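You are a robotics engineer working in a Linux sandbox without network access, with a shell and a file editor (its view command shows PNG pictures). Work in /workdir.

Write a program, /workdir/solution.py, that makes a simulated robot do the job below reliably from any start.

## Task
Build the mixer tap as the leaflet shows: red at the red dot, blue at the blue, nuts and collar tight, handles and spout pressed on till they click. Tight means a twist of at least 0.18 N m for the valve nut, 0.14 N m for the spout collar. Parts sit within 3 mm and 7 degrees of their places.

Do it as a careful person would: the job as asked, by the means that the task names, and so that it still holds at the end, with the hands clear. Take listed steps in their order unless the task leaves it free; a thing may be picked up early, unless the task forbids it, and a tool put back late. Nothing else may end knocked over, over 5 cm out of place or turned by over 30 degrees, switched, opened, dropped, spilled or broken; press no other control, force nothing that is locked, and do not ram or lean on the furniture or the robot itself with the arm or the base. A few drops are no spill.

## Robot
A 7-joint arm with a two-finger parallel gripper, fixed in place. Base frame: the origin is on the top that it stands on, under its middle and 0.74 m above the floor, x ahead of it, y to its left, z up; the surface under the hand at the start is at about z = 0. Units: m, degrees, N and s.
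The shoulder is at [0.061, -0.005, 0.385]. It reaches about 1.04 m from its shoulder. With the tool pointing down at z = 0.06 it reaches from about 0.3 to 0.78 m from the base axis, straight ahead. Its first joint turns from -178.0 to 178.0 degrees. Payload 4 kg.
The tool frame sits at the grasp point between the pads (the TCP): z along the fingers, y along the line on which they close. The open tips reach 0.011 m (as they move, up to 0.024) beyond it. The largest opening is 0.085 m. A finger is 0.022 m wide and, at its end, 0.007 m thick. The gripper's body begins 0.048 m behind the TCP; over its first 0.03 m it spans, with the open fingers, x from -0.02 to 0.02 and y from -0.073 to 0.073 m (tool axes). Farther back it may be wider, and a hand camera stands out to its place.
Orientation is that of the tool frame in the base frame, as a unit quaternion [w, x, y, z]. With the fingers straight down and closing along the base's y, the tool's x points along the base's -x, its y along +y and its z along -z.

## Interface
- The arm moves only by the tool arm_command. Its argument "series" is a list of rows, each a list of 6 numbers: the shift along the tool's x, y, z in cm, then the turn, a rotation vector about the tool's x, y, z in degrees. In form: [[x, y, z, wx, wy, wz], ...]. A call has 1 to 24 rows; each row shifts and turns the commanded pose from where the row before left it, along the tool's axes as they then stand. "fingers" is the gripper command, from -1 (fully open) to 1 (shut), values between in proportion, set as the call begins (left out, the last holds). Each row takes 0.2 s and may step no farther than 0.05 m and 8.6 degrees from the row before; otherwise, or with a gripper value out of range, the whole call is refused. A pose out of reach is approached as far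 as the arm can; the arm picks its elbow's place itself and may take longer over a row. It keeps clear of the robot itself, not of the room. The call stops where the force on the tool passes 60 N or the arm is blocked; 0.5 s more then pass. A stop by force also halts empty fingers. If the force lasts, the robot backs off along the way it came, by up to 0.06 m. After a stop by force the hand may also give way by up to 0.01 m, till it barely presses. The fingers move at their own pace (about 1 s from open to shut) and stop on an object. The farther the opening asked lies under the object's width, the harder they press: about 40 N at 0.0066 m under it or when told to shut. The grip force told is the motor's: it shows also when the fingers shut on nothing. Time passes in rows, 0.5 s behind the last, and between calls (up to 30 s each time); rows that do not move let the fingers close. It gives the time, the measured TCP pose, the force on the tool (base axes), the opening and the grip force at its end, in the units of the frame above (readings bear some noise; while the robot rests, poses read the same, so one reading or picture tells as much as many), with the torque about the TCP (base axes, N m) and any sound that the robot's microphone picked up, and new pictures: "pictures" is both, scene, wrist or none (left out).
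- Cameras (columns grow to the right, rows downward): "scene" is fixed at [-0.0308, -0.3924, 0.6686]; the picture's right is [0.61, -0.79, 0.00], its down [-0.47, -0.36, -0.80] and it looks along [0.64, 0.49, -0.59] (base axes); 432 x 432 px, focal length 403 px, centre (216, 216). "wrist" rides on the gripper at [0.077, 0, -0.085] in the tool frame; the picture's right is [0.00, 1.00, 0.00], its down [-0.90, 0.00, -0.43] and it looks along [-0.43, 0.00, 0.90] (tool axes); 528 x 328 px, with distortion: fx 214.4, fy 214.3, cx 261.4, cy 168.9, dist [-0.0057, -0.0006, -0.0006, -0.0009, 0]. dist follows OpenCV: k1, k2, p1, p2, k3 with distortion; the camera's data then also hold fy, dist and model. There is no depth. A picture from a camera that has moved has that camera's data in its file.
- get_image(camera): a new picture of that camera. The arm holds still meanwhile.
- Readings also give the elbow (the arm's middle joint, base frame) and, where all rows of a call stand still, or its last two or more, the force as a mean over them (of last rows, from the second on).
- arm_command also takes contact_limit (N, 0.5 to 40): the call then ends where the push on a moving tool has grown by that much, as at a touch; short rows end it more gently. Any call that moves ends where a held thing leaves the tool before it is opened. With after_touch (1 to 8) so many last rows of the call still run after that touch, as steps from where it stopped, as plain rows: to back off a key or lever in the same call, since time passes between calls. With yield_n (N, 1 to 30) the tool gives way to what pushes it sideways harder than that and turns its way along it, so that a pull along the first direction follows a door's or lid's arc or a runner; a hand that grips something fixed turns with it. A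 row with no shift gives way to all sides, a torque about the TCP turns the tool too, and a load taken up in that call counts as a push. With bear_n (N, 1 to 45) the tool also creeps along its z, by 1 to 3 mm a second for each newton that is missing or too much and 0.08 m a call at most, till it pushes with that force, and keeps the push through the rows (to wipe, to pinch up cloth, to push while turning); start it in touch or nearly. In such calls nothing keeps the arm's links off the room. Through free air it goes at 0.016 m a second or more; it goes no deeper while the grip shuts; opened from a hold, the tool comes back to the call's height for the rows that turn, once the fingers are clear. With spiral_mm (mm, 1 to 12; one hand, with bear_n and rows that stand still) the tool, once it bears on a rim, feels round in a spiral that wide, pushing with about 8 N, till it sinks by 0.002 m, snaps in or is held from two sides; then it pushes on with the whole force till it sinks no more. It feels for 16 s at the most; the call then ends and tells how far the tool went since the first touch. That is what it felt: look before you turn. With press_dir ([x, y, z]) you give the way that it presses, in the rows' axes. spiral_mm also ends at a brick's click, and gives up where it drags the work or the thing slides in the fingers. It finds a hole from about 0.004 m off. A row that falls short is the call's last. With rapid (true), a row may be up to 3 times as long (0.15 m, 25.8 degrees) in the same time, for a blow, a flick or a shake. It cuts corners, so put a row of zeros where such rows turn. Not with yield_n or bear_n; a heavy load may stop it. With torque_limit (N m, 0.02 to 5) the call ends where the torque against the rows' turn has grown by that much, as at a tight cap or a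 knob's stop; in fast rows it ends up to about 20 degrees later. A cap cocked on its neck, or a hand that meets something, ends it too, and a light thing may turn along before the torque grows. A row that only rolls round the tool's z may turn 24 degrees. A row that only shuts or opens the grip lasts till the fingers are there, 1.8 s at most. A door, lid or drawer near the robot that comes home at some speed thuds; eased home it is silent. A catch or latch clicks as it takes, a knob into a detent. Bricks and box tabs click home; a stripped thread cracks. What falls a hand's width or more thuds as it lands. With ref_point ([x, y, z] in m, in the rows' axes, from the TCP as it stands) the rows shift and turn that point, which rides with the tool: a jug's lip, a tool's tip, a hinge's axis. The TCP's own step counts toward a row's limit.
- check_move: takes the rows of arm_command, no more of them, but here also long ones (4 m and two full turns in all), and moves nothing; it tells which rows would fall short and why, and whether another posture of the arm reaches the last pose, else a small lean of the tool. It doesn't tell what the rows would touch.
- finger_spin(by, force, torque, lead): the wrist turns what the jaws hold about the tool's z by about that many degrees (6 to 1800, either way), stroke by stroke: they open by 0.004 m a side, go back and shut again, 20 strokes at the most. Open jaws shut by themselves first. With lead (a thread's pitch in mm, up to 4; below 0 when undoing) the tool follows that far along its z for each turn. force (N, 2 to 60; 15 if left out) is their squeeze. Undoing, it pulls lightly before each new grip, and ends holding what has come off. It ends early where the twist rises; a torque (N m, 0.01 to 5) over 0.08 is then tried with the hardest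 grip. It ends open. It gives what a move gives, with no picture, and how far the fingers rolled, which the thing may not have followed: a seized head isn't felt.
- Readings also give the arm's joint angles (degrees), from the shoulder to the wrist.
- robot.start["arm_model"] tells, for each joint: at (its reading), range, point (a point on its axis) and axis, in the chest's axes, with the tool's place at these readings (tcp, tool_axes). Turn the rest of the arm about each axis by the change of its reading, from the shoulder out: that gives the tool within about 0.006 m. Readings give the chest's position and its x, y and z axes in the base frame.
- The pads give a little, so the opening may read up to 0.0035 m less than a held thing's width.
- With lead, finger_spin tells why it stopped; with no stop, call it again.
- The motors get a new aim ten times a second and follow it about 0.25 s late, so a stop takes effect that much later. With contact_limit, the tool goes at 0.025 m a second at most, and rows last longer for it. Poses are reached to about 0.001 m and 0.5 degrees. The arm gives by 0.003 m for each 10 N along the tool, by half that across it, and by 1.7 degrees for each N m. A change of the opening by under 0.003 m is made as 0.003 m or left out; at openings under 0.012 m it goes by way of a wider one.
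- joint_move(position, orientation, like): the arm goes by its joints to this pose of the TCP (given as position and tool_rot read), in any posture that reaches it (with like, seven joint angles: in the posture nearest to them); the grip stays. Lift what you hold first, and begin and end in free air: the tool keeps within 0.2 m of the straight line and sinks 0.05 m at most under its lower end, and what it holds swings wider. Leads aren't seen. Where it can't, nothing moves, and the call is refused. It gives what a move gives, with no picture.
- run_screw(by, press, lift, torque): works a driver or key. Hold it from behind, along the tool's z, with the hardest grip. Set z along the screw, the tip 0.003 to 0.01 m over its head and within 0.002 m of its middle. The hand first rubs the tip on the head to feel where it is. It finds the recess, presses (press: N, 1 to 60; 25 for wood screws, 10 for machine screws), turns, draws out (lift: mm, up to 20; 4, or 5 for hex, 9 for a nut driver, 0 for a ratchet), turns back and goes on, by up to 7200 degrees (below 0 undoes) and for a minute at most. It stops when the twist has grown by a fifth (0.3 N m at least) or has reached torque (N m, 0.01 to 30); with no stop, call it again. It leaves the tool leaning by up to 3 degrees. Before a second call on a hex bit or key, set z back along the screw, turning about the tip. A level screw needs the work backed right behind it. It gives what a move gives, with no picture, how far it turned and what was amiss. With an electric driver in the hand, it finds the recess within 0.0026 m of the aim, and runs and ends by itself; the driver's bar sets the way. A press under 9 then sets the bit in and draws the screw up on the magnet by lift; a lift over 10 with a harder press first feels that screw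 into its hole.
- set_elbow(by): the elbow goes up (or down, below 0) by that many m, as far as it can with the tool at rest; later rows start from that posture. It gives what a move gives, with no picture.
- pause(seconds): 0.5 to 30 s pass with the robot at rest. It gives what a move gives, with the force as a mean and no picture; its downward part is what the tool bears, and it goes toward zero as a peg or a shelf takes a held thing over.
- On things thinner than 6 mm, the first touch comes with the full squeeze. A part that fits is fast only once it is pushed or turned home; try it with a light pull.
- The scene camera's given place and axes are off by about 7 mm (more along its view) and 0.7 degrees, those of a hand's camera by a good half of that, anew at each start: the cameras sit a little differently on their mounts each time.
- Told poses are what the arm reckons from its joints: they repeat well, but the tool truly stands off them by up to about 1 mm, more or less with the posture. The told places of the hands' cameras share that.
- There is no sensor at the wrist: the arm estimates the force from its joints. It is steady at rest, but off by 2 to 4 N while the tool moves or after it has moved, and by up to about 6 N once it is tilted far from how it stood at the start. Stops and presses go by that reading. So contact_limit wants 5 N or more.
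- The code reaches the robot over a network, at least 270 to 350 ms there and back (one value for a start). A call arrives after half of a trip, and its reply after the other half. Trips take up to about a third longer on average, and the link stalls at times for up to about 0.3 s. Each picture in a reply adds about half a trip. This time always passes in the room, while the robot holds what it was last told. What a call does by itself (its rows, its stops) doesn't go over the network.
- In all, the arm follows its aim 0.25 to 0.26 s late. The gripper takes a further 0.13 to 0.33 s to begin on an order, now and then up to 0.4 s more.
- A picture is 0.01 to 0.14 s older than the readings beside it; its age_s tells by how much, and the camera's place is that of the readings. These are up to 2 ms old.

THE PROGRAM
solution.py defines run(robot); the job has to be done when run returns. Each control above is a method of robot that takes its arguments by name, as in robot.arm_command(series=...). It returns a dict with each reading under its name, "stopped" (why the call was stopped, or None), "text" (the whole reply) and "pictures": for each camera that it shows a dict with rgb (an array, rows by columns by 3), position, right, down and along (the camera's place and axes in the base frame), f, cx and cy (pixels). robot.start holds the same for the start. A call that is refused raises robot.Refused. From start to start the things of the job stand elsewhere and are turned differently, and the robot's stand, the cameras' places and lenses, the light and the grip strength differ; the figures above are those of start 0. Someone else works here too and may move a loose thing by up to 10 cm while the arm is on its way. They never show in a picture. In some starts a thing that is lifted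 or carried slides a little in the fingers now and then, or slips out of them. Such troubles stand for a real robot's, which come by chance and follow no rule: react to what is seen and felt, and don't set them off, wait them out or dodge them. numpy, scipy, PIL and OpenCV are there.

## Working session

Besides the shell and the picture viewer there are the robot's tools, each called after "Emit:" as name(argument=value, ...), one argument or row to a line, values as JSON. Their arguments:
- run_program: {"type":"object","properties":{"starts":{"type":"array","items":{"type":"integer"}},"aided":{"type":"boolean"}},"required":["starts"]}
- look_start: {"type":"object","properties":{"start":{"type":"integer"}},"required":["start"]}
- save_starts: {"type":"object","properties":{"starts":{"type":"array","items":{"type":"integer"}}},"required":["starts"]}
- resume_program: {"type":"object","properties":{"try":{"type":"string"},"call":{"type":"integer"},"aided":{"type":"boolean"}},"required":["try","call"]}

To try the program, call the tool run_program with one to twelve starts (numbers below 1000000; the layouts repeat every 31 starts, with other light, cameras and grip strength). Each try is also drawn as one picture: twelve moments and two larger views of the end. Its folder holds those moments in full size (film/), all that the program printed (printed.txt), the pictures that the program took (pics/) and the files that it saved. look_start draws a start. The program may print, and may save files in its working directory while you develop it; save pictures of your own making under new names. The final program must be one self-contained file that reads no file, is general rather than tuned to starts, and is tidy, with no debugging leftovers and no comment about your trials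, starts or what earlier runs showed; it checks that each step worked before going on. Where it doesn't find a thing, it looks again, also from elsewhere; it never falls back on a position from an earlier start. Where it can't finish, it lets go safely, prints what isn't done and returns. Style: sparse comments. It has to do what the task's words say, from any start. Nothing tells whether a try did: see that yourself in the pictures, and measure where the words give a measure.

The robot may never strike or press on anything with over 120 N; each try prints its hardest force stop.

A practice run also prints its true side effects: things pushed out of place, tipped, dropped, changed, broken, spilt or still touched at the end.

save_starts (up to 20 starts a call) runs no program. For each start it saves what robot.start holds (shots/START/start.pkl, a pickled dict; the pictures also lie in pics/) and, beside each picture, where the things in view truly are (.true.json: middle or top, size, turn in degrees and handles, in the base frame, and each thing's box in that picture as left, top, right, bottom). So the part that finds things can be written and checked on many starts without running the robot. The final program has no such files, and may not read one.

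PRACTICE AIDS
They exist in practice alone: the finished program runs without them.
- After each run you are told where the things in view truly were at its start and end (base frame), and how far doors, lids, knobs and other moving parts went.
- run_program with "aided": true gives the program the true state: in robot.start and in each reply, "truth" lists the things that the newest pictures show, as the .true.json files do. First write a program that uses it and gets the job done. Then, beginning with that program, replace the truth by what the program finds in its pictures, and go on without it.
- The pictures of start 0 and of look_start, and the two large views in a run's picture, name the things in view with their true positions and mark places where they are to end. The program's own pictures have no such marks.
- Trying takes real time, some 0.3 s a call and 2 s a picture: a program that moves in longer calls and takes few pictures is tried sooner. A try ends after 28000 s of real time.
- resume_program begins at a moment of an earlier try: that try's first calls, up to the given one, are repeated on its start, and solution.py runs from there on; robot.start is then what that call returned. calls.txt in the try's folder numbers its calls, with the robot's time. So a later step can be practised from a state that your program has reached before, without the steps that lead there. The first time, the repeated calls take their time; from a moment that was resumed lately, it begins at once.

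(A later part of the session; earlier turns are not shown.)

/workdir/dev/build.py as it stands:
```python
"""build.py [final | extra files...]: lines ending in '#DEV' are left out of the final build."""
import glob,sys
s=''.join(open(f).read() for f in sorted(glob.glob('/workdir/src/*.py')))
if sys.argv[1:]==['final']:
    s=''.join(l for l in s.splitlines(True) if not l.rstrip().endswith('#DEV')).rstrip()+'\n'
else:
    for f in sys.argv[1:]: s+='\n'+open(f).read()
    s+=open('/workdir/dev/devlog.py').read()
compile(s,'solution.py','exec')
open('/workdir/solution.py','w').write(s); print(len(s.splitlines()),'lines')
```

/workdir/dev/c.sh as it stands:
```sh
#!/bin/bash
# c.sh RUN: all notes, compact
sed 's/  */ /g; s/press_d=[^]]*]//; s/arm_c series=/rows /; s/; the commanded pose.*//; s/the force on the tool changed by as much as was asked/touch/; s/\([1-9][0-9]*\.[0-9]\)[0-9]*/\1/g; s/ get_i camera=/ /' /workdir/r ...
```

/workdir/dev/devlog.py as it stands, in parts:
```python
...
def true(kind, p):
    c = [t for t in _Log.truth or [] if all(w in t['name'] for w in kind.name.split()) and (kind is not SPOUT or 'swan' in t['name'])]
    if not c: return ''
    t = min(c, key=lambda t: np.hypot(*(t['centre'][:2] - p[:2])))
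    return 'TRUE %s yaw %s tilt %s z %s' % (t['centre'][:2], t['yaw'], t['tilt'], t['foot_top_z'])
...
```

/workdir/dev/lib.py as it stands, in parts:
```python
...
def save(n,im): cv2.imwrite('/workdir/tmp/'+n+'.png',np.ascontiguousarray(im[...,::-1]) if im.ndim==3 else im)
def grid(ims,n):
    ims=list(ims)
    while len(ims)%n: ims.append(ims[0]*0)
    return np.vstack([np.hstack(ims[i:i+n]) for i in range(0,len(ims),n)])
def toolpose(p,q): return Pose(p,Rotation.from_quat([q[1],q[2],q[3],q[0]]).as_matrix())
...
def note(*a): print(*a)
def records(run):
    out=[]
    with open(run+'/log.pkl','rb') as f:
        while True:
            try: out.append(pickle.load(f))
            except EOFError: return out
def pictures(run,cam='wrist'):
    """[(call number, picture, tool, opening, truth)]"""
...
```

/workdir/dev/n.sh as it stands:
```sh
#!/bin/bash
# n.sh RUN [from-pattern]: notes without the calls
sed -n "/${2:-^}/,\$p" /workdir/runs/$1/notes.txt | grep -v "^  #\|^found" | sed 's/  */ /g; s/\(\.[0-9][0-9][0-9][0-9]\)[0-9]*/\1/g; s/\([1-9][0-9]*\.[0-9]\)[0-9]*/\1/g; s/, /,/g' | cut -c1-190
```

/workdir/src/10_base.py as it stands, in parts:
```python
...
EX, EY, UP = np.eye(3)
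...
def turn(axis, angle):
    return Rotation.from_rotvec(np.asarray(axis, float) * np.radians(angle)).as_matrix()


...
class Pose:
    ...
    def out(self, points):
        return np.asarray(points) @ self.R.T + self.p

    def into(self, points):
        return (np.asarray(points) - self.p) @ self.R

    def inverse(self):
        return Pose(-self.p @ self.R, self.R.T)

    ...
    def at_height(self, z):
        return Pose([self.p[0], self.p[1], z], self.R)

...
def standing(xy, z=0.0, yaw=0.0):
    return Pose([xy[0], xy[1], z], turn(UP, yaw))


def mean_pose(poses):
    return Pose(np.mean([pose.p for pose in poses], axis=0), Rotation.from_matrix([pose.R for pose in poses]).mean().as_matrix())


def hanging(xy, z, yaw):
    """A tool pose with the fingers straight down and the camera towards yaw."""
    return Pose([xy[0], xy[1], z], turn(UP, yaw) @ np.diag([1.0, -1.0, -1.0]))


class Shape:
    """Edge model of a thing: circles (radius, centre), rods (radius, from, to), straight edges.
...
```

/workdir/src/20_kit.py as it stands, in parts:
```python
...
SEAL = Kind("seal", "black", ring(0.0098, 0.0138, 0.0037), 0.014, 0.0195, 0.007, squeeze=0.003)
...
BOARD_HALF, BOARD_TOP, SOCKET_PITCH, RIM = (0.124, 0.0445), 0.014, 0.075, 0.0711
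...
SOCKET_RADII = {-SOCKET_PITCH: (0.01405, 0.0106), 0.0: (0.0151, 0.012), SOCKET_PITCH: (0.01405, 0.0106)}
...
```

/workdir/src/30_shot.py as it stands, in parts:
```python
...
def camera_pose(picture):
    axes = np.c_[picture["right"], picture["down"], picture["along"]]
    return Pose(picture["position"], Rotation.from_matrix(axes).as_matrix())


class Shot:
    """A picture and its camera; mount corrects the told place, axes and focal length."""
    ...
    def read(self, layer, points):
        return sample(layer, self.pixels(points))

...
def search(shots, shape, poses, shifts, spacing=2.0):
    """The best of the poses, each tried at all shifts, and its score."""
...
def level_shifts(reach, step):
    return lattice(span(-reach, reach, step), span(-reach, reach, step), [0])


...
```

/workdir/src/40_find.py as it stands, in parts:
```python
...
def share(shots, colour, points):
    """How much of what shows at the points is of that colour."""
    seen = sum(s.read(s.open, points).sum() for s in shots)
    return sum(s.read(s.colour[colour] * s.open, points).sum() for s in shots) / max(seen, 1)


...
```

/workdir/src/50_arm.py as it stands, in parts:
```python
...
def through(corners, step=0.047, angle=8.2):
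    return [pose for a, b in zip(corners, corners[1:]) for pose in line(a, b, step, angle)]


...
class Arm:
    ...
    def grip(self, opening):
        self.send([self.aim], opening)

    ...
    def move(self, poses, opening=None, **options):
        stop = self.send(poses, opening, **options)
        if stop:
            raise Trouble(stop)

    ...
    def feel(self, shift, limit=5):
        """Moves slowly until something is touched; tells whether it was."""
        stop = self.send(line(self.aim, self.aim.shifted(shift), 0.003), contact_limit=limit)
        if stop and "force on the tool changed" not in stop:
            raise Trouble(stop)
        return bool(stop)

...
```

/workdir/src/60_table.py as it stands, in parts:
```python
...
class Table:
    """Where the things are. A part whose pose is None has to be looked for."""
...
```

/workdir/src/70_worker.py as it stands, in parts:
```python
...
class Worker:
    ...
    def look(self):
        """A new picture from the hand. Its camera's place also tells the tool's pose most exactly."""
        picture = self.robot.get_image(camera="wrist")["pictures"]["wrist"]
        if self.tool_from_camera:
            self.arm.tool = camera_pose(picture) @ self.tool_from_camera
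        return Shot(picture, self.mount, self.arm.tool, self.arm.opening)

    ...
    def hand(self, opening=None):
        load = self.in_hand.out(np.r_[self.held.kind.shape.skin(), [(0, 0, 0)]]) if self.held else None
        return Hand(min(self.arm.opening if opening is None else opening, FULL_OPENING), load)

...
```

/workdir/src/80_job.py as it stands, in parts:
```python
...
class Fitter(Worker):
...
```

```bash
cd /workdir && bash dev/n.sh 015_start0 "STEP red cart" | grep -v "^plan" | cut -c1-150
```

```text
STEP red cartridge -0.075
sight red cartridge [0.4979 0.1192 0. ] [-0.0973 0.104 0. ] 0 0.76 TRUE [0.498,0.12] yaw 86.0 tilt 0 z [0.0,0.054]
sight red cartridge [0.4976 0.119 0. ] [-0.3513 -0.2108 0. ] 0 0.51 TRUE [0.498,0.119] yaw 86.0 tilt 0 z [0.0,0.054]
in hand [-0.2016 -0.1239 58.6] 0.0081
hold [0.2621 0.4976 0. ] 0.44 best 0.44 at -1.0 0.0081 [0.436 0.2287 0.0805] TRUE [0.436,0.229] yaw 96.0 tilt 0 z [0.08,0.134]
lowered -0.5 [-0.1642 0.4441]
DONE red cartridge dz -0.6 0.59 TRUE [0.436,0.23] yaw 96.0 tilt 0 z [0.054,0.108]
STEP blue cartridge 0.075
sight blue cartridge [0.2212 0.2739 0. ] [ 0.0005 -0.1495 0. ] 0 0.79 TRUE [0.221,0.275] yaw 82.0 tilt 0 z [0.0,0.054]
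sight blue cartridge [0.221 0.2741 0. ] [-0.1788 0.1908 0. ] 0 0.43 TRUE [0.221,0.275] yaw 82.0 tilt 0 z [0.0,0.054]
in hand [-0.3258 -0.048 58.3] 0.0081
hold [0.1453 0.5073 0. ] 0.45 best 0.45 at 0.2 0.0081 [0.5852 0.2292 0.08 ] TRUE [0.586,0.23] yaw 42.0 tilt 0 z [0.08,0.134]
lowered -0.5 [-0.69 0.3543]
DONE blue cartridge dz -0.7 0.63 TRUE [0.586,0.229] yaw 42.0 tilt 0 z [0.054,0.108]
STEP nut -0.075
sight nut [0.2691 0.0563 0. ] [-0.0879 0.3823 0. ] 0 0.87 TRUE [0.268,0.057] yaw 13.0 tilt 0 z [0.0,0.014]
sight nut [0.2693 0.0556 0. ] [ 0.181 -0.7211 0. ] 0 0.75 TRUE [0.268,0.056] yaw 13.0 tilt 0 z [0.0,0.014]
in hand [ 4.4 0.532 27.2] 0.0359
sight nut [0.4495 0.0686 0. ] [-0.6066 -0.6386 0. ] 0 0.88 TRUE [0.449,0.07] yaw 13.0 tilt 0 z [0.0,0.014]
sight nut [0.4496 0.0689 0. ] [0.0762 0.3338 0. ] 0 0.75 TRUE [0.449,0.07] yaw 13.0 tilt 0 z [0.0,0.014]
in hand [ 0.124 0.6594 26.2] 0.0359
hold [-0.013 -0.0806 0. ] 0.72 best 0.71 at 0.2 0.0359 [0.4359 0.2291 0.1161] TRUE [0.435,0.23] yaw 33.0 tilt 0 z [0.116,0.13]
lowered 0.6 [0.3705 0.3902]
stroke 185 False 0.07
stroke 173 True 0.1
twists [-0.14 -0.06 -0.27] idle 0.15
stroke 185 False 0.15
stroke 185 False 0.15
stroke 186 False 0.13
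stroke 173 True 0.06
twists [0.34 0.35 0.21] idle 0.11
DONE nut dz 0.8 0.64 TRUE [0.435,0.23] yaw 26.0 tilt 0 z [0.064,0.078]
STEP nut 0.075
sight nut [0.804 0.0364 0. ] [-0.1508 0.343 0. ] 0 0.92 TRUE [0.804,0.037] yaw 50.0 tilt 0 z [0.0,0.014]
sight nut [0.8044 0.0361 0. ] [ 0.3421 -0.3564 0. ] 0 0.74 TRUE [0.804,0.037] yaw 50.0 tilt 0 z [0.0,0.014]
in hand [-1.6 0.5087 27.0] 0.0352
hold [0.0108 0.1689 0. ] 0.53 best 0.52 at -0.2 0.0352 [0.5856 0.2279 0.1165] TRUE [0.585,0.229] yaw 70.0 tilt 0 z [0.116,0.13]
lowered 0.5 [-0.1617 0.6641]
stroke 125 False 0.05
stroke 125 False 0.25
twists [0.12 0.03 0.04] idle 0.09
stroke 125 False 0.16
stroke 101 True 0.13
twists [-0.19 0.11 0.21] idle 0.12
stroke 125 False 0.32
twists [ 0.13 0.09 -0.11] idle 0.14
stroke 125 False 0.12
stroke 125 False 0.22
stroke 125 False 0.07
stroke 104 True -0.07
twists [0.36 0.43 0.44] idle 0.13
DONE nut dz 0.8 0.67 TRUE [0.585,0.23] yaw 45.0 tilt 0 z [0.064,0.078]
STEP bush 0
sight bush [0.6221 0.0903 0. ] [-0.1847 -0.3026 0. ] 0 0.88 TRUE [0.622,0.091] yaw -73.0 tilt 0 z [0.0,0.027]
sight bush [0.6223 0.089 0. ] [ 0.2059 -1.2 0. ] 0 0.53 TRUE [0.622,0.09] yaw -72.0 tilt 0 z [0.0,0.027]
in hand [-0.1361 0.5662 38.9] 0.0218
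hold [0.0019 0.0306 0. ] 0.69 best 0.69 at -0.2 0.0218 [0.5106 0.2289 0.0801] TRUE [0.51,0.23] yaw -52.0 tilt 0 z [0.08,0.107]
lowered 0.5 [ 0.283 -0.0268]
DONE bush dz -0.1 0.7 TRUE [0.51,0.23] yaw -50.0 tilt 0 z [0.047,0.074]
STEP collar 0
sight collar [0.468 0.4096 0. ] [-0.0747 0.7488 0. ] 0 0.85 TRUE [0.467,0.41] yaw 173.0 tilt 0 z [0.0,0.014]
sight collar [0.468 0.4109 0. ] [0.0109 1.3 0. ] 0 0.69 TRUE [0.468,0.411] yaw 173.0 tilt 0 z [0.0,0.014]
in hand [ 0.8824 0.5536 26.1] 0.0389
hold [ 0.0129 0.0914 -0. ] 0.49 best 0.49 at 0.2 0.0389 [0.5105 0.2286 0.0829] TRUE [0.51,0.229] yaw 63.0 tilt 0 z [0.083,0.097]
lowered 1.0 [-0.66 0.0792]
stroke 110 False 0.17
stroke 111 False 0.25
stroke 110 False 0.18
stroke 110 False 0.23
stroke 110 False 0.2
stroke 83 True 0.1
twists [ 0.01 -0.07 -0.05] idle 0.11
stroke 110 False 0.04
stroke 38 True 0.14
twists [ 0.15 0.18 -0.04 -0.02] idle 0.09
stroke 110 False 0.21
stroke 111 False 0.24
stroke 32 True 0.19
twists [ 0.01 -0.12 0.09] idle 0.10
stroke 9 True -0.07
twists [0.21 0.18 0.23 0.51] idle 0.10
DONE collar dz -0.2 0.61 TRUE [0.51,0.23] yaw 67.0 tilt 0 z [0.064,0.078]
STEP shroud -0.075
sight shroud [0.6885 0.0771 0. ] [ 0.8363 -1.3 0. ] 0 0.6 TRUE [0.688,0.078] yaw 121.0 tilt 0 z [0.0,0.027]
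sight shroud [0.6877 0.0764 0. ] [-0.8018 -0.6752 0. ] 0 0.5 TRUE [0.688,0.077] yaw 121.0 tilt 0 z [0.0,0.027]
in hand [-0.4553 0.5901 30.5] 0.044
hold [-0.0294 0.1439 -0. ] 0.56 best 0.56 at -0.2 0.044 [0.4362 0.2291 0.1154] TRUE [0.436,0.23] yaw 140.0 tilt 0 z [0.116,0.143]
lowered 0.0 [-0.3567 0.3317]
DONE shroud dz 0.1 0.4 TRUE [0.435,0.23] yaw 140.0 tilt 0 z [0.06,0.087]
STEP shroud 0.075
sight shroud [0.2854 0.169 0. ] [0.1885 0.2197 0. ] 0 0.63 TRUE [0.284,0.17] yaw -7.0 tilt 0 z [0.0,0.027]
sight shroud [0.2859 0.1681 0. ] [ 0.4596 -0.9371 0. ] 0 0.67 TRUE [0.285,0.169] yaw -7.0 tilt 0 z [0.0,0.027]
in hand [ 2.8 0.574 30.1] 0.044
hold [-0.2626 -0.03 0. ] 0.58 best 0.57 at -0.6 0.044 [0.5859 0.2287 0.1171] TRUE [0.586,0.229] yaw -27.0 tilt 0 z [0.117,0.144]
lowered 0.1 [0.693 0.6443]
DONE shroud dz -3.7 0.26 TRUE [0.586,0.23] yaw -27.0 tilt 0 z [0.06,0.087]
STEP red handle -0.075
sight red handle [0.2853 0.3623 0. ] [ 0.2075 -0.2287 0. ] 34 0.78 TRUE [0.285,0.363] yaw -55.0 tilt 0 z [0.0,0.028]
sight red handle [0.2853 0.3615 0. ] [-0.0128 -0.8839 0. ] 34 0.68 TRUE [0.285,0.363] yaw -55.0 tilt 0 z [0.0,0.028]
in hand [-0.658 0.6924 31.0] 0.0352
hold [ 0.0465 -0.0579 -0. ] 0.75 best 0.75 at 0.2 0.0352 [0.4361 0.229 0.1156] TRUE [0.436,0.23] yaw -90.0 tilt 1 z [0.115,0.144]
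lowered 0.1 [0.124 0.4334]
DONE red handle dz -0.4 0.67 TRUE [0.435,0.23] yaw -90.0 tilt 0 z [0.09,0.118]
STEP blue handle 0.075
sight blue handle [0.7126 0.284 0. ] [-0.8393 0.1945 0. ] 46 0.76 TRUE [0.713,0.285] yaw -134.0 tilt 0 z [0.0,0.028]
sight blue handle [0.7118 0.284 0. ] [-0.7277 -0.0579 0. ] 50 0.55 TRUE [0.713,0.285] yaw -134.0 tilt 0 z [0.001,0.029]
in hand [-1.3 0.5708 31.5] 0.0352
hold [-0.0657 0.0186 -0. ] 0.55 best 0.55 at -0.2 0.0352 [0.5863 0.2282 0.1156] TRUE [0.586,0.23] yaw -94.0 tilt 0 z [0.116,0.145]
lowered -0.7 [-1.0 -0.1454]
DONE blue handle dz -0.3 0.45 TRUE [0.585,0.23] yaw -94.0 tilt 0 z [0.09,0.118]
STEP spout 0
sight spout [0.6193 0.3337 0.006 ] [2.2 0.0343 0. ] 173 0.55 TRUE [0.572,0.34] yaw -98.0 tilt 1 z [0.006,0.173]
sight spout [0.6185 0.3337 0.006 ] [-0.7958 0.0449 0. ] 173 0.57 TRUE [0.572,0.34] yaw -97.0 tilt 1 z [0.006,0.173]
in hand [ -0.5185 -0.4895 122.4] 0.0159
hold [-11.0 0.6249 0. ] 0.36 best 0.36 at -4.2 0.0159 [0.5103 0.2285 0.0855] TRUE [0.51,0.182] yaw -1.0 tilt 1 z [0.085,0.252]
lowered -0.5 [-0.4443 0.0822]
DONE spout dz -13.9 0.76 TRUE [0.509,0.184] yaw -1.0 tilt 0 z [0.047,0.211]
cpu 46
```

```bash
cd /workdir && grep -h "^mount\|^socket off" runs/015_start*/notes.txt | sed 's/  */ /g'; sed -n 44,52p runs/015_start5/calls.txt | cut -c1-150; python - <<'E'
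import pickle
exec(open('dev/lib.py').read())
r=records('runs/015_start5')
for t in r[0][3]['truth']:
    if any(w in t['name'] for w in ('seal','cartr','bush','tap','body')): print(t)
E
```

```text
mount [ 2.9096 2.1856 11.3408 2.8963 -2.3285 -2.0402 -3.2352] [0.5107 0.2289 0. ] -0.14354197414304914
socket off [0.1597 0.0376 0.2212]
socket off [-0.0724 0.1033 -0.0316]
socket off [ 0.0699 -0.0728 0.392 ]
mount [-0.6554 1.554 6.9501 3.125 5.0519 -4.376 -4.6677] [0.4603 0.2793 0. ] -0.02434552910955019
socket off [0.4892 0.2604 0.6675]
socket off [-0.0596 0.025 0.0084]
socket off [ 0.1712 -0.0128 0.5203]
mount [ 0.8104 0.9868 4.0128 3.6133 -0.1581 11.579 -4.0197] [0.4604 0.1798 0. ] -0.09861917612367166
socket off [ 0.1242 0.1292 -0.0196]
socket off [-0.1229 0.0937 0.0682]
socket off [0.1923 0.0133 0.4465]
mount [-1.2166 1.489 11.1937 2.2402 0.5042 1.8467 0.1075] [0.5103 0.1801 0. ] -0.07966786343878664
socket off [0.3098 0.2063 0.0751]
socket off [-0.2063 -0.2138 -0.0203]
socket off [0.3401 0.1086 0.5515]
mount [ 0.325 0.7202 4.0308 0.0689 -1.0985 4.3689 -3.3073] [0.4607 0.2799 0. ] -0.0860335413807386
socket off [-0.0478 0.3263 0.3074]
socket off [-0.0299 -0.1131 0.1062]
socket off [0.353 0.0846 0.4498]
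mount [ 4.6453 -0.7616 -0.2615 0.5187 2.5779 -1.3744 -2.3856] [0.5901 0.2206 0. ] 179.96586999577903
socket off [0.3224 0.1692 0.4723]
socket off [0.0768 0.0182 0.0718]
socket off [-0.3224 -0.2169 -0.3812]
44 95.9 s arm_command
45 96.3 s get_image
46 98.2 s arm_command
47 98.6 s check_move
48 101.1 s arm_command
49 101.5 s get_image
50 103.0 s arm_command
51 104.9 s arm_command
52 107.0 s arm_command
{'name': 'seat seal', 'centre': [0.524, 0.097, 0.007], 'size': [0.02, 0.019, 0.014], 'yaw': 145.0, 'tilt': 0, 'foot_top_z': [0.0, 0.014]}
{'name': 'red cartridge', 'centre': [0.407, 0.282, 0.027], 'size': [0.02, 0.02, 0.054], 'yaw': -101.0, 'tilt': 0, 'foot_top_z': [0.0, 0.054]}
{'name': 'seat seal', 'centre': [0.698, 0.095, 0.007], 'size': [0.02, 0.019, 0.014], 'yaw': 153.0, 'tilt': 0, 'foot_top_z': [0.0, 0.014]}
{'name': 'blue cartridge', 'centre': [0.344, 0.098, 0.027], 'size': [0.02, 0.02, 0.054], 'yaw': 4.0, 'tilt': 0, 'foot_top_z': [0.0, 0.054]}
{'name': 'spout bush', 'centre': [0.511, 0.031, 0.014], 'size': [0.022, 0.022, 0.027], 'yaw': 137.0, 'tilt': 0, 'foot_top_z': [0.0, 0.027]}
{'name': 'red tap handle', 'centre': [0.285, 0.29, 0.014], 'size': [0.054, 0.054, 0.028], 'yaw': 9.0, 'tilt': 0, 'foot_top_z': [0.0, 0.028]}
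{'name': 'blue tap handle', 'centre': [0.785, 0.321, 0.014], 'size': [0.054, 0.054, 0.028], 'yaw': 23.0, 'tilt': 0, 'foot_top_z': [0.0, 0.028]}
```

```bash
cd /workdir && cat > dev/state.py <<'E'
"""state.py RUN: writes tmp/state.py with revive(robot) -> Fitter that knows the mount and board of that run."""
exec(open('/workdir/dev/lib.py').read())
import re
run='/workdir/runs/'+sys.argv[1]
l=[l for l in open(run+'/notes.txt') if l.startswith('mount')][-1]
v=[float(x) for x in re.findall(r'-?\d+\.\d*(?:e-?\d+)?',l)]
P=pictures(run)[1:13]
t=mean_pose([camera_pose(p).inverse()@tool for n,p,tool,w,tr in P])
open('/workdir/tmp/state.py','w').write(f'''
def revive(robot):
    f=Fitter(robot); f.mount=np.array({v[:7]})/1e3; f.table=Table(standing({v[7:9]},0,{v[10]}))
    f.tool_from_camera=Pose({t.p.tolist()},{t.R.tolist()})
    return f
''')
print(v,t.p)
E
python dev/state.py 015_start5
cat > tmp/exp.py <<'E'
def run(robot):
    f=revive(robot); arm=f.arm
    f.in_hand=Pose([0.0003,0.00006,0.0312],np.diag([1.,-1,-1]))
    axis=f.table.board.out([-0.075,0,0]); f.look()
    for o in (0.0135,0.0):
        arm.grip(o); note('grip',o,arm.opening,arm.reading['grasp_force']); f.look()
    yaw=arm.tool.yaw; X=turn(UP,yaw)
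    for d in [(0,0)]+[(a,0) for a in (-.4,.4,-.8,.8,-1.2,1.2,-1.6,1.6)]+[(0,a) for a in (-.4,.4,-.8,.8,-1.2,1.2,-1.6,1.6)]:
        tool=hanging(axis+X@[d[0]/1e3-0.0003,d[1]/1e3,0],RIM+0.0015+0.0312,yaw)
        arm.move(through([arm.aim,arm.aim.at_height(0.112),tool.at_height(0.112),tool,tool]))
        a=((arm.tool@f.in_hand).p-axis-RIM*UP)@X*1e3
        hit=arm.feel(-0.0065*UP); F=arm.reading['force']; f.look()
        b=((arm.tool@f.in_hand).p-axis-RIM*UP)@X*1e3
        note('probe',d,np.round(a,2),np.round(b,2),hit,F,true(SEAL,axis))
    arm.move(through([arm.aim,arm.aim.at_height(0.112)]))
E
python dev/build.py tmp/state.py tmp/exp.py
```

```text
[-1.2166, 1.489, 11.1937, 2.2402, 0.5042, 1.8467, 0.1075, 0.5103, 0.1801, 0.0, -0.07966786343878664] [0.0016 0.0338 0.1092]
1312 lines
```

Emit:
resume_program(
  try="015_start5",
  call=48,
  aided=true,
)

```text
start 5: the program ran to its end; ended at 171 s after 57 calls; force stops 0; side effects: seat seal red is still touched; picture: runs/016_start5/film.png
truly, at the start (base frame, m): seat seal middle [0.524, 0.097, 0.007], turned 145.0 degrees; red cartridge middle [0.407, 0.282, 0.027], turned -101.0 degrees; valve shroud middle [0.185, 0.301, 0.014], turned 173.0 degrees; seat seal middle [0.698, 0.095, 0.007], turned 153.0 degrees; blue cartridge middle [0.344, 0.098, 0.027], turned 4.0 degrees; valve shroud middle [0.726, 0.161, 0.014], turned 167.0 degrees; spout bush middle [0.511, 0.031, 0.014], turned 137.0 degrees; valve nut middle [0.353, 0.015, 0.007], turned 170.0 degrees; red tap handle middle [0.285, 0.29, 0.014], turned 9.0 degrees; valve nut middle [0.782, 0.088, 0.007], turned -165.0 degrees; blue tap handle middle [0.785, 0.321, 0.014], turned 23.0 degrees; spout collar middle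 [0.5, 0.358, 0.007], turned 87.0 degrees; swan spout middle [0.607, 0.31, 0.089], turned -94.0 degrees
truly, at the end (base frame, m): seat seal middle [0.435, 0.182, 0.088], turned 114.0 degrees; red cartridge middle [0.407, 0.282, 0.027], turned -101.0 degrees; valve shroud middle [0.185, 0.301, 0.014], turned 173.0 degrees; seat seal middle [0.698, 0.095, 0.007], turned 153.0 degrees; blue cartridge middle [0.344, 0.098, 0.027], turned 4.0 degrees; valve shroud middle [0.726, 0.161, 0.014], turned 167.0 degrees; spout bush middle [0.511, 0.031, 0.014], turned 137.0 degrees; valve nut middle [0.353, 0.015, 0.007], turned 170.0 degrees; red tap handle middle [0.285, 0.29, 0.014], turned 9.0 degrees; valve nut middle [0.782, 0.088, 0.007], turned -165.0 degrees; blue tap handle middle [0.785, 0.321, 0.014], turned 23.0 degrees; spout collar middle [0.5, 0.358, 0.007], turned 87.0 degrees; swan spout middle [0.607, 0.31, 0.089], turned -94.0 degrees; spout block middle [0.654, 0.307, 0.024], turned -4.0 degrees; leaflet middle [0.508, 0.506, 0.133], turned 2.0 degrees
```

```bash
cd /workdir && grep -v "^  #" runs/016_start5/notes.txt | sed 's/  */ /g; s/TRUE.*tilt/tilt/'; cat > tmp/v.py <<'E'
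exec(open('dev/lib.py').read())
w=pictures('runs/016_start5')
ims=[cv2.resize(p['rgb'][120:250,200:330],None,fx=3.2,fy=3.2,interpolation=cv2.INTER_CUBIC) for n,p,*_ in w[:4]]
save('a',np.clip(grid(ims,4)*1.6,0,255).astype(np.uint8))
E
python tmp/v.py
```

```text
grip 0.0135 0.0175 17.5
grip 0.0 0.0156 46.7
probe (0, 0) [-0.12 -0.23 1.1 ] [-0.11 -0.22 -5.36] False [-0.1, 0.5, 0.7] tilt 0 z [0.066, 0.08]
probe (-0.4, 0) [-0.35 -0.45 0.9 ] [-0.15 -0.29 -5.57] False [1.3, -0.8, 1.6] tilt 0 z [0.065, 0.079]
probe (0.4, 0) [-0.17 -0.32 1.3 ] [ 0.1 0.08 -1.17] True [0.7, -0.5, 0.1] tilt 0 z [0.07, 0.084]
probe (-0.8, 0) [-0.44 -0.4 1.3 ] [-0.48 -0.09 -5.08] False [-0.1, -1.2, 0.2] tilt 0 z [0.066, 0.08]
probe (0.8, 0) [ 0.79 -0.06 1.4 ] [ 0.95 0.22 -0.17] True [-0.1, 0.1, 0.4] tilt 0 z [0.071, 0.085]
probe (-1.2, 0) [-1.68 -0.95 1.1 ] [-0.8 -0.63 -5.17] False [0.4, -0.9, 0.4] tilt 0 z [0.066, 0.08]
probe (1.2, 0) [ 1.03 -0.44 1.4 ] [ 1.17 -0.58 -0.06] True [-0.1, 1.7, 0.5] tilt 0 z [0.071, 0.085]
probe (-1.6, 0) [-1.95 -0.22 1.5 ] [-1.27 -0.1 -4.89] False [0.9, -0.7, -1.2] tilt 1 z [0.066, 0.08]
probe (1.6, 0) [ 0.96 -0.16 1.7 ] [1.33 0.1 0.24] True [1.6, 0.3, 0.3] tilt 1 z [0.071, 0.085]
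probe (0, -0.4) [-0.06 -0.73 1.7 ] [ 0.09 -0.53 -5.49] False [-0.2, 0.1, -0.9] tilt 1 z [0.066, 0.08]
probe (0, 0.4) [ 0.02 -0.2 1.3 ] [ 0.15 0.18 -1.27] True [0.4, -1.2, 0.9] tilt 1 z [0.07, 0.084]
probe (0, -0.8) [-0.63 -1.33 1.4 ] [-0.07 -0.73 -5.35] False [0.0, -0.4, 1.6] tilt 1 z [0.066, 0.08]
probe (0, 0.8) [-0.08 0.43 1.6 ] [ 0.09 0.69 -1.27] True [0.4, -0.1, 0.7] tilt 1 z [0.07, 0.084]
probe (0, -1.2) [-0.22 -2.02 1.7 ] [-0.23 -1.65 -1.27] True [-0.3, -0.3, 0.0] tilt 1 z [0.07, 0.084]
probe (0, 1.2) [-0.27 0.31 1.3 ] [-0.35 0.62 -5.16] False [-1.2, -1.7, 1.7] tilt 1 z [0.066, 0.08]
probe (0, -1.6) [ 0.2 -1.69 1.5 ] [ 0.29 -1.34 -0.57] True [0.1, 1.4, 0.4] tilt 1 z [0.07, 0.085]
probe (0, 1.6) [-0.02 0.74 1.8 ] [-0.3 1.4 -1.28] True [-0.6, -0.2, -0.7] tilt 1 z [0.07, 0.084]
cpu 2
```

View /workdir/tmp/a.png

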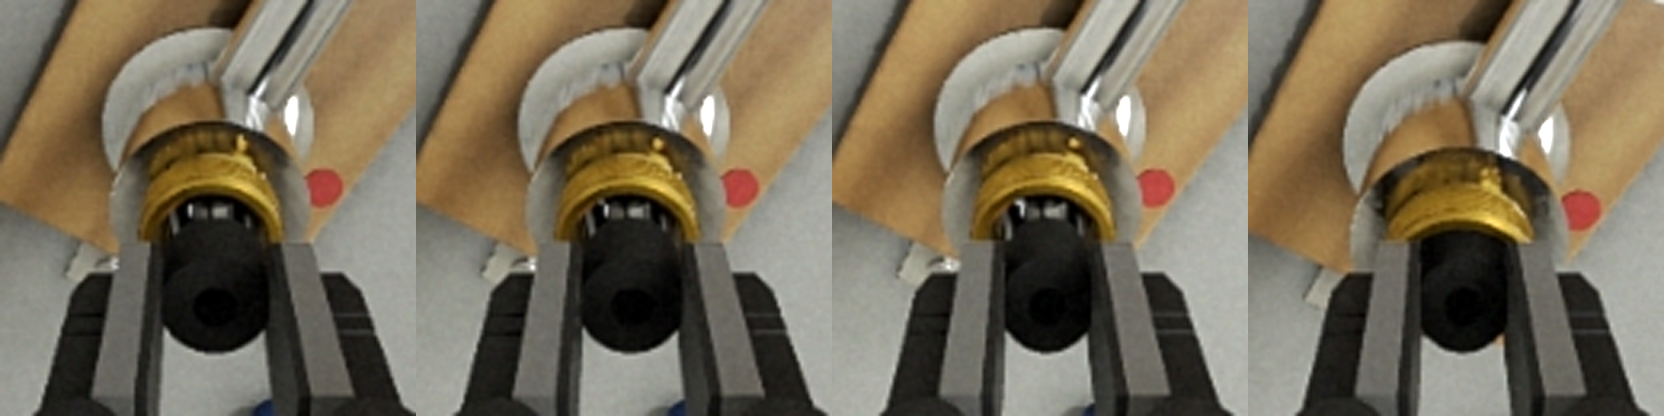

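```bash
cd /workdir && bash dev/c.sh 015_start4 | tail -9 | cut -c1-200; bash dev/n.sh 015_start2 "STEP red cart" | grep "^hold\|^lowered\|^DONE\|^twists\|^spiral\|TROUBLE" | sed 's/\[[^]]*\] TRUE/TRUE/' | cut -c1-130
```

```text
 #46 rows 1 fingers=0.612 99.0 [0.5655,0.0904,0.0308] [-0.5,-2.1,-1.6] 0.0183 7.2 tz 0.03 j[26,60,26,93,-39,37,1] 
 #47 wrist 
sight seal [0.5656 0.0909 0. ] [0.1172 0.3041 0. ] 0 0.52 TRUE [0.566, 0.09] yaw -155.0 tilt 0 z [0.0, 0.014]
in hand [ 0.0576 -0.5253 30.9] 0.0183
 #48 rows 4 101.0 [0.5658,0.0902,0.0895] [1.4,-1.3,-1.2] 0.0164 0.1 tz -0.05 j[28,54,30,94,-36,43,-1] stopped in row 4: the held thing left the tool
TROUBLE stopped in row 4: the held thing left the tool
 #49 wrist 
 #50 scene 
cpu 25
TROUBLE the red cartridge is not where it was
hold [0.175 0.0443 0. ] 0.44 best 0.45 at 0.2 0.0082 TRUE [0.386,0.28] yaw -159.0 tilt 0 z [0.079,0.133]
lowered -0.7 [-0.5481 0.1602]
DONE red cartridge dz -0.4 0.61 TRUE [0.385,0.28] yaw -158.0 tilt 0 z [0.054,0.108]
hold [ 0.1629 0.2965 -0. ] 0.43 best 0.43 at -0.6 0.0082 TRUE [0.537,0.28] yaw 91.0 tilt 1 z [0.08,0.135]
lowered 24.3 [-0.2722 -0.3899]
spiral 14.7 [-0.8024 -0.3333 68.7]
lowered -1.7 [-1.1 0.2219]
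DONE blue cartridge dz 2.6 0.66 TRUE [0.534,0.28] yaw 92.0 tilt 0 z [0.054,0.108]
hold [-0.0082 -0.0118 0. ] 0.71 best 0.71 at -0.2 0.0357 TRUE [0.385,0.28] yaw 136.0 tilt 0 z [0.116,0.13]
lowered 0.7 [-0.2233 -0.0189]
twists [0.22 0.22 0.19 0.16 0.17] idle -0.15
twists [0.64 0.57 0.58] idle 0.01
DONE nut dz -0.9 0.73 TRUE [0.385,0.28] yaw 90.0 tilt 0 z [0.064,0.078]
hold [-0.01 -0.0326 0. ] 0.67 best 0.67 at -0.2 0.0357 TRUE [0.535,0.279] yaw 69.0 tilt 0 z [0.115,0.129]
lowered 0.8 [-0.8616 -0.1441]
twists [ 0.03 0.14 0.07 0.07 0.1 -0.12] idle 0.04
twists [ 0.1 0.06 -0.05] idle -0.02
twists [ 0. 0.11 -0.14] idle -0.03
twists [0.56 0.48 0.48] idle -0.03
DONE nut dz -0.8 0.68 TRUE [0.535,0.28] yaw 17.0 tilt 0 z [0.064,0.078]
hold [ 0.0901 0.0424 -0. ] 0.71 best 0.70 at -0.2 0.0221 TRUE [0.461,0.28] yaw -73.0 tilt 0 z [0.079,0.106]
lowered 0.1 [-0.9705 0.1016]
DONE bush dz 1.2 0.66 TRUE [0.46,0.28] yaw -71.0 tilt 0 z [0.047,0.074]
hold [ 0.1501 -0.0974 -0. ] 0.46 best 0.47 at 0.2 0.0388 TRUE [0.461,0.28] yaw 145.0 tilt 0 z [0.084,0.098]
lowered 0.9 [-0.1739 0.1166]
twists [0.12 0.07 0.09 0.09 0.05] idle -0.03
twists [0.19 0.32 0.36] idle -0.02
DONE collar dz 0.4 0.57 TRUE [0.46,0.28] yaw 145.0 tilt 0 z [0.064,0.078]
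hold [-0.276 0.1185 0. ] 0.51 best 0.51 at -0.6 0.0439 TRUE [0.385,0.28] yaw -139.0 tilt 0 z [0.115,0.142]
lowered 0.1 [ 0.5119 -0.3714]
DONE shroud dz -1.4 0.34 TRUE [0.386,0.28] yaw -139.0 tilt 0 z [0.06,0.087]
hold [ 0.0679 -0.0369 0. ] 0.48 best 0.48 at -0.2 0.0435 TRUE [0.536,0.28] yaw 69.0 tilt 0 z [0.116,0.143]
lowered 23.3 [-0.6718 -0.2961]
spiral -0.8 [-1.0 0.4221 59.1]
DONE shroud dz -3.4 0.3 TRUE [0.535,0.281] yaw 68.0 tilt 0 z [0.06,0.087]
hold [-0.1561 0.1064 -0. ] 0.65 best 0.65 at -0.2 0.0371 TRUE [0.386,0.281] yaw -178.0 tilt 2 z [0.115,0.145]
lowered 0.5 [-0.4096 -1.3]
DONE red handle dz 0.7 0.64 TRUE [0.386,0.28] yaw -179.0 tilt 0 z [0.09,0.118]
hold [-0.0335 0.0009 -0. ] 0.74 best 0.73 at 0.2 0.0354 TRUE [0.536,0.28] yaw -180.0 tilt 0 z [0.116,0.144]
lowered 0.1 [-1.2 -0.3252]
DONE blue handle dz 0.1 0.57 TRUE [0.535,0.28] yaw -180.0 tilt 0 z [0.09,0.118]
hold [-12.2 0.9471 0. ] 0.37 best 0.37 at -0.6 0.016 TRUE [0.461,0.234] yaw 0.0 tilt 1 z [0.085,0.252]
lowered -1.0 [-0.6633 -0.0161]
DONE spout dz -7.1 0.76 TRUE [0.46,0.234] yaw 0.0 tilt 0 z [0.047,0.211]
```

```bash
cd /workdir && cat > tmp/v.py <<'E'
exec(open('dev/lib.py').read())
ims=[]
for run in ('runs/015_start0','runs/015_start2'):
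    w=pictures(run)
    ims+=[cv2.resize(p['rgb'][20:300,150:380],None,fx=1.6,fy=1.6,interpolation=cv2.INTER_CUBIC) for n,p,*_ in w[-4:]]
save('a',grid(ims,4))
E
python tmp/v.py
```

```text
(no output)
```

View /workdir/tmp/a.png

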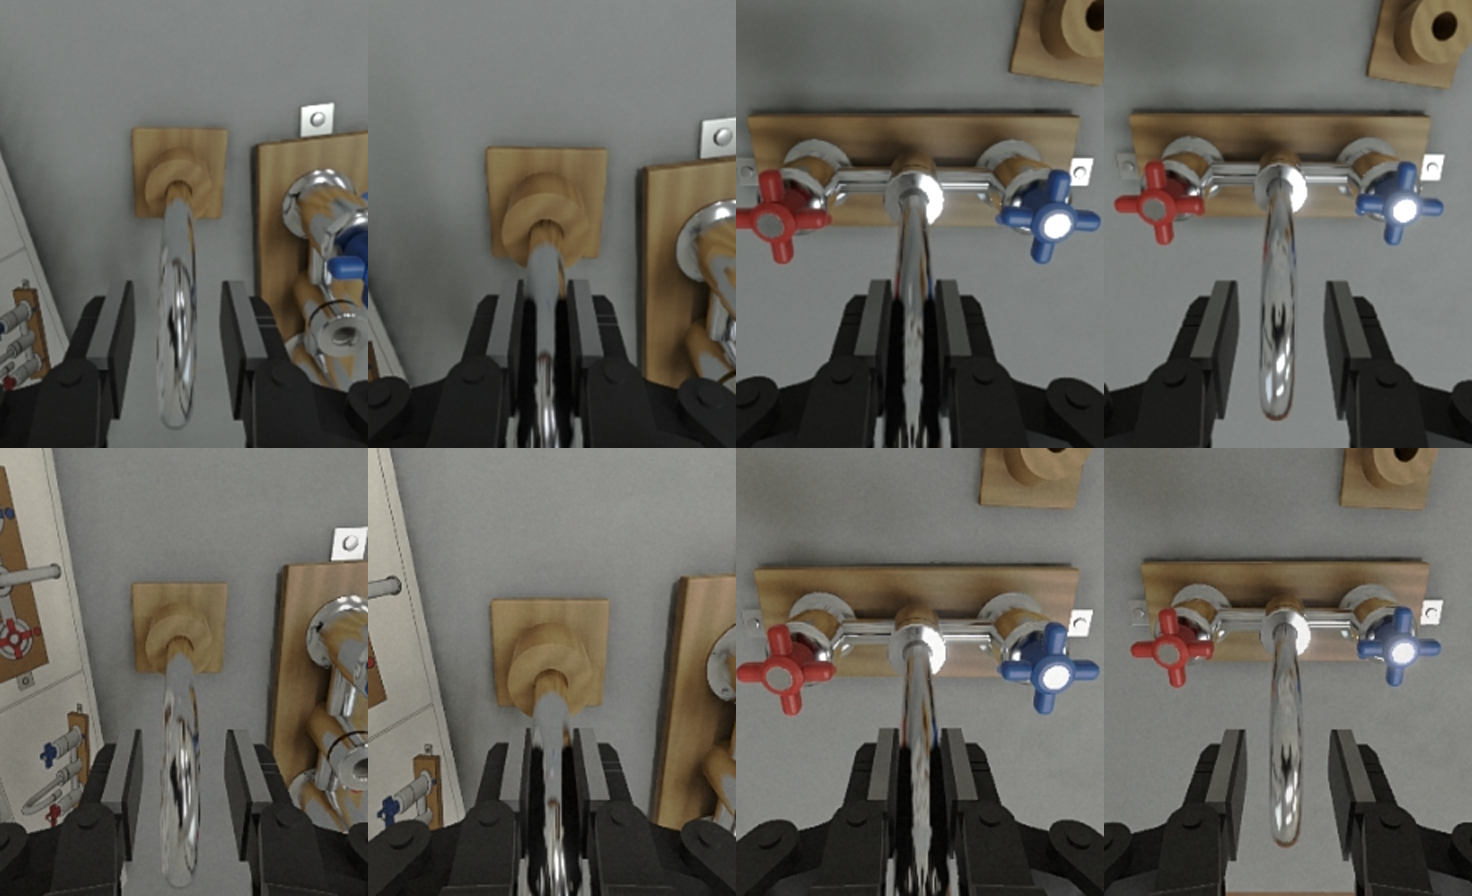

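```bash
cd /workdir && grep -ho "heard: [^|]*" runs/01[45]*/notes.txt | sort | uniq -c; cat > dev/events.py <<'E'
"""events.py RUN...: jumps of things away from the hand, and changes of the held thing in the hand."""
exec(open('/workdir/dev/lib.py').read())
for run in sys.argv[1:]:
    print('==',run); last={}; held=None
    for n,name,kw,d in records('/workdir/runs/'+run):
        if 'position' in d and name!='check_move': tool,w,g=toolpose(d['position'],d['tool_rot']),d['width'],d['grasp_force']
        if 'left the tool' in (d.get('stopped') or ''): print(n,'LEFT',tool.p,len(kw['series']),d['stopped'][:18]); held=None
        if not d['pictures'] or not d.get('truth'): 
            if g<3: held=None
            continue
        for t in d['truth']:
            c=np.array(t['centre']); q=tool.into(c)
            if g>3 and np.linalg.norm(q-[0,0,0.03])<(0.06 if 'swan' in t['name'] else 0.02):
                if held and held[0]==t['name'] and (np.linalg.norm(q-held[1])>0.0018 or abs(t['tilt']-held[2])>2): print(n,'slide',t['name'],np.round((q-held[1])*1e3,1),'tilt',held[2],t['tilt'])
                held=(t['name'],q,t['tilt'])
            elif t['foot_top_z'][0]<0.03:
                L=last.setdefault(t['name'],[]); k=2 if any(x in t['name'] for x in ('seal','nut','shroud')) else 1
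                if all(np.linalg.norm(c-o)>0.004 for o in L):
                    if len(L)>=k: print(n,'moved',t['name'],c,'by %.3f'%min(np.linalg.norm(c-o) for o in L),'yaw',t['yaw'],'tilt',t['tilt'],t['foot_top_z'])
                    L.append(c)
E
python dev/events.py 014_start1 015_start{0,2,4,5,7,9}
cat > tmp/v.py <<'E'
exec(open('dev/lib.py').read())
import re
for s in (0,2,4,5,7,9):
    run=f'runs/015_start{s}'
    l=[l for l in open(run+'/notes.txt') if l.startswith('mount')][-1]
    v=[float(x) for x in re.findall(r'-?\d+\.\d*(?:e-?\d+)?',l)]; m=np.array(v[:7])/1e3; b=standing(v[7:9],0,v[10]); out=[]
    for n,p,tool,w,tr in pictures(run)[:45]:
        for x in (-.075,.075):
            c=b.out([x,0,RIM])
            if np.hypot(*(tool.p-c)[:2])<0.008 and w>0.03 and tool.p[2]<0.125:
                sh=Shot(p,m,tool,w); rim=Shape([(r,0) for r in SOCKET_RADII[x]])
                out.append('%s %.2f/%.2f'%('empty' if w>0.045 else 'seal',share([sh],'black',c+level_shifts(0.005,0.001)),search([sh],rim,[Pose(c)],level_shifts(0.001,0.0005))[1]))
    print(s,out)
E
python tmp/v.py
```

```text
      8 heard: snap
      1 heard: thud
== 014_start1
59 slide seat seal [ 1.9 -0.7 -0.3] tilt 0 0
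68 moved seat seal [0.42  0.159 0.007] by 0.043 yaw -14.0 tilt 0 [0.0, 0.014]
105 moved seat seal [0.46  0.378 0.007] by 0.040 yaw 9.0 tilt 0 [0.0, 0.014]
133 slide red cartridge [ 2.6 -0.8  0.4] tilt 0 0
154 slide blue cartridge [ 1.8 -1.3 -0.6] tilt 0 0
241 moved valve nut [0.601 0.179 0.007] by 0.194 yaw 30.0 tilt 0 [0.0, 0.014]
521 moved blue tap handle [0.581 0.16  0.014] by 0.235 yaw 136.0 tilt 0 [0.0, 0.028]
556 moved swan spout [0.607 0.391 0.009] by 0.093 yaw 74.0 tilt 90 [-0.003, 0.022]
== 015_start0
117 moved valve nut [0.449 0.07  0.007] by 0.181 yaw 13.0 tilt 0 [0.0, 0.014]
== 015_start2
48 moved seat seal [0.29  0.207 0.007] by 0.060 yaw 159.0 tilt 0 [0.0, 0.014]
165 moved red cartridge [0.662 0.181 0.027] by 0.311 yaw -179.0 tilt 0 [0.0, 0.054]
266 moved valve nut [0.6   0.08  0.007] by 0.211 yaw 45.0 tilt 0 [0.0, 0.014]
428 moved valve shroud [0.639 0.157 0.014] by 0.148 yaw 54.0 tilt 0 [0.0, 0.027]
== 015_start4
48 LEFT [0.5658 0.0902 0.0895] 4 stopped in row 4: 
== 015_start5
89 slide red cartridge [-1.2  1.  -1.3] tilt 0 5
== 015_start7
== 015_start9
0 ['empty 0.45/0.76', 'empty 0.42/0.74', 'seal 0.85/0.82', 'seal 0.83/0.82']
2 ['empty 0.34/0.76', 'empty 0.34/0.73', 'seal 0.81/0.79', 'seal 1.00/0.50']
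4 ['empty 0.30/0.72', 'empty 0.30/0.67']
5 ['empty 0.37/0.70', 'empty 0.39/0.68', 'seal 1.00/0.52', 'seal 0.86/0.77']
7 ['empty 0.42/0.73', 'empty 0.35/0.78', 'seal 0.85/0.83', 'seal 1.00/0.47']
9 ['empty 0.39/0.77', 'empty 0.45/0.80', 'seal 0.85/0.80', 'seal 0.84/0.83']
```

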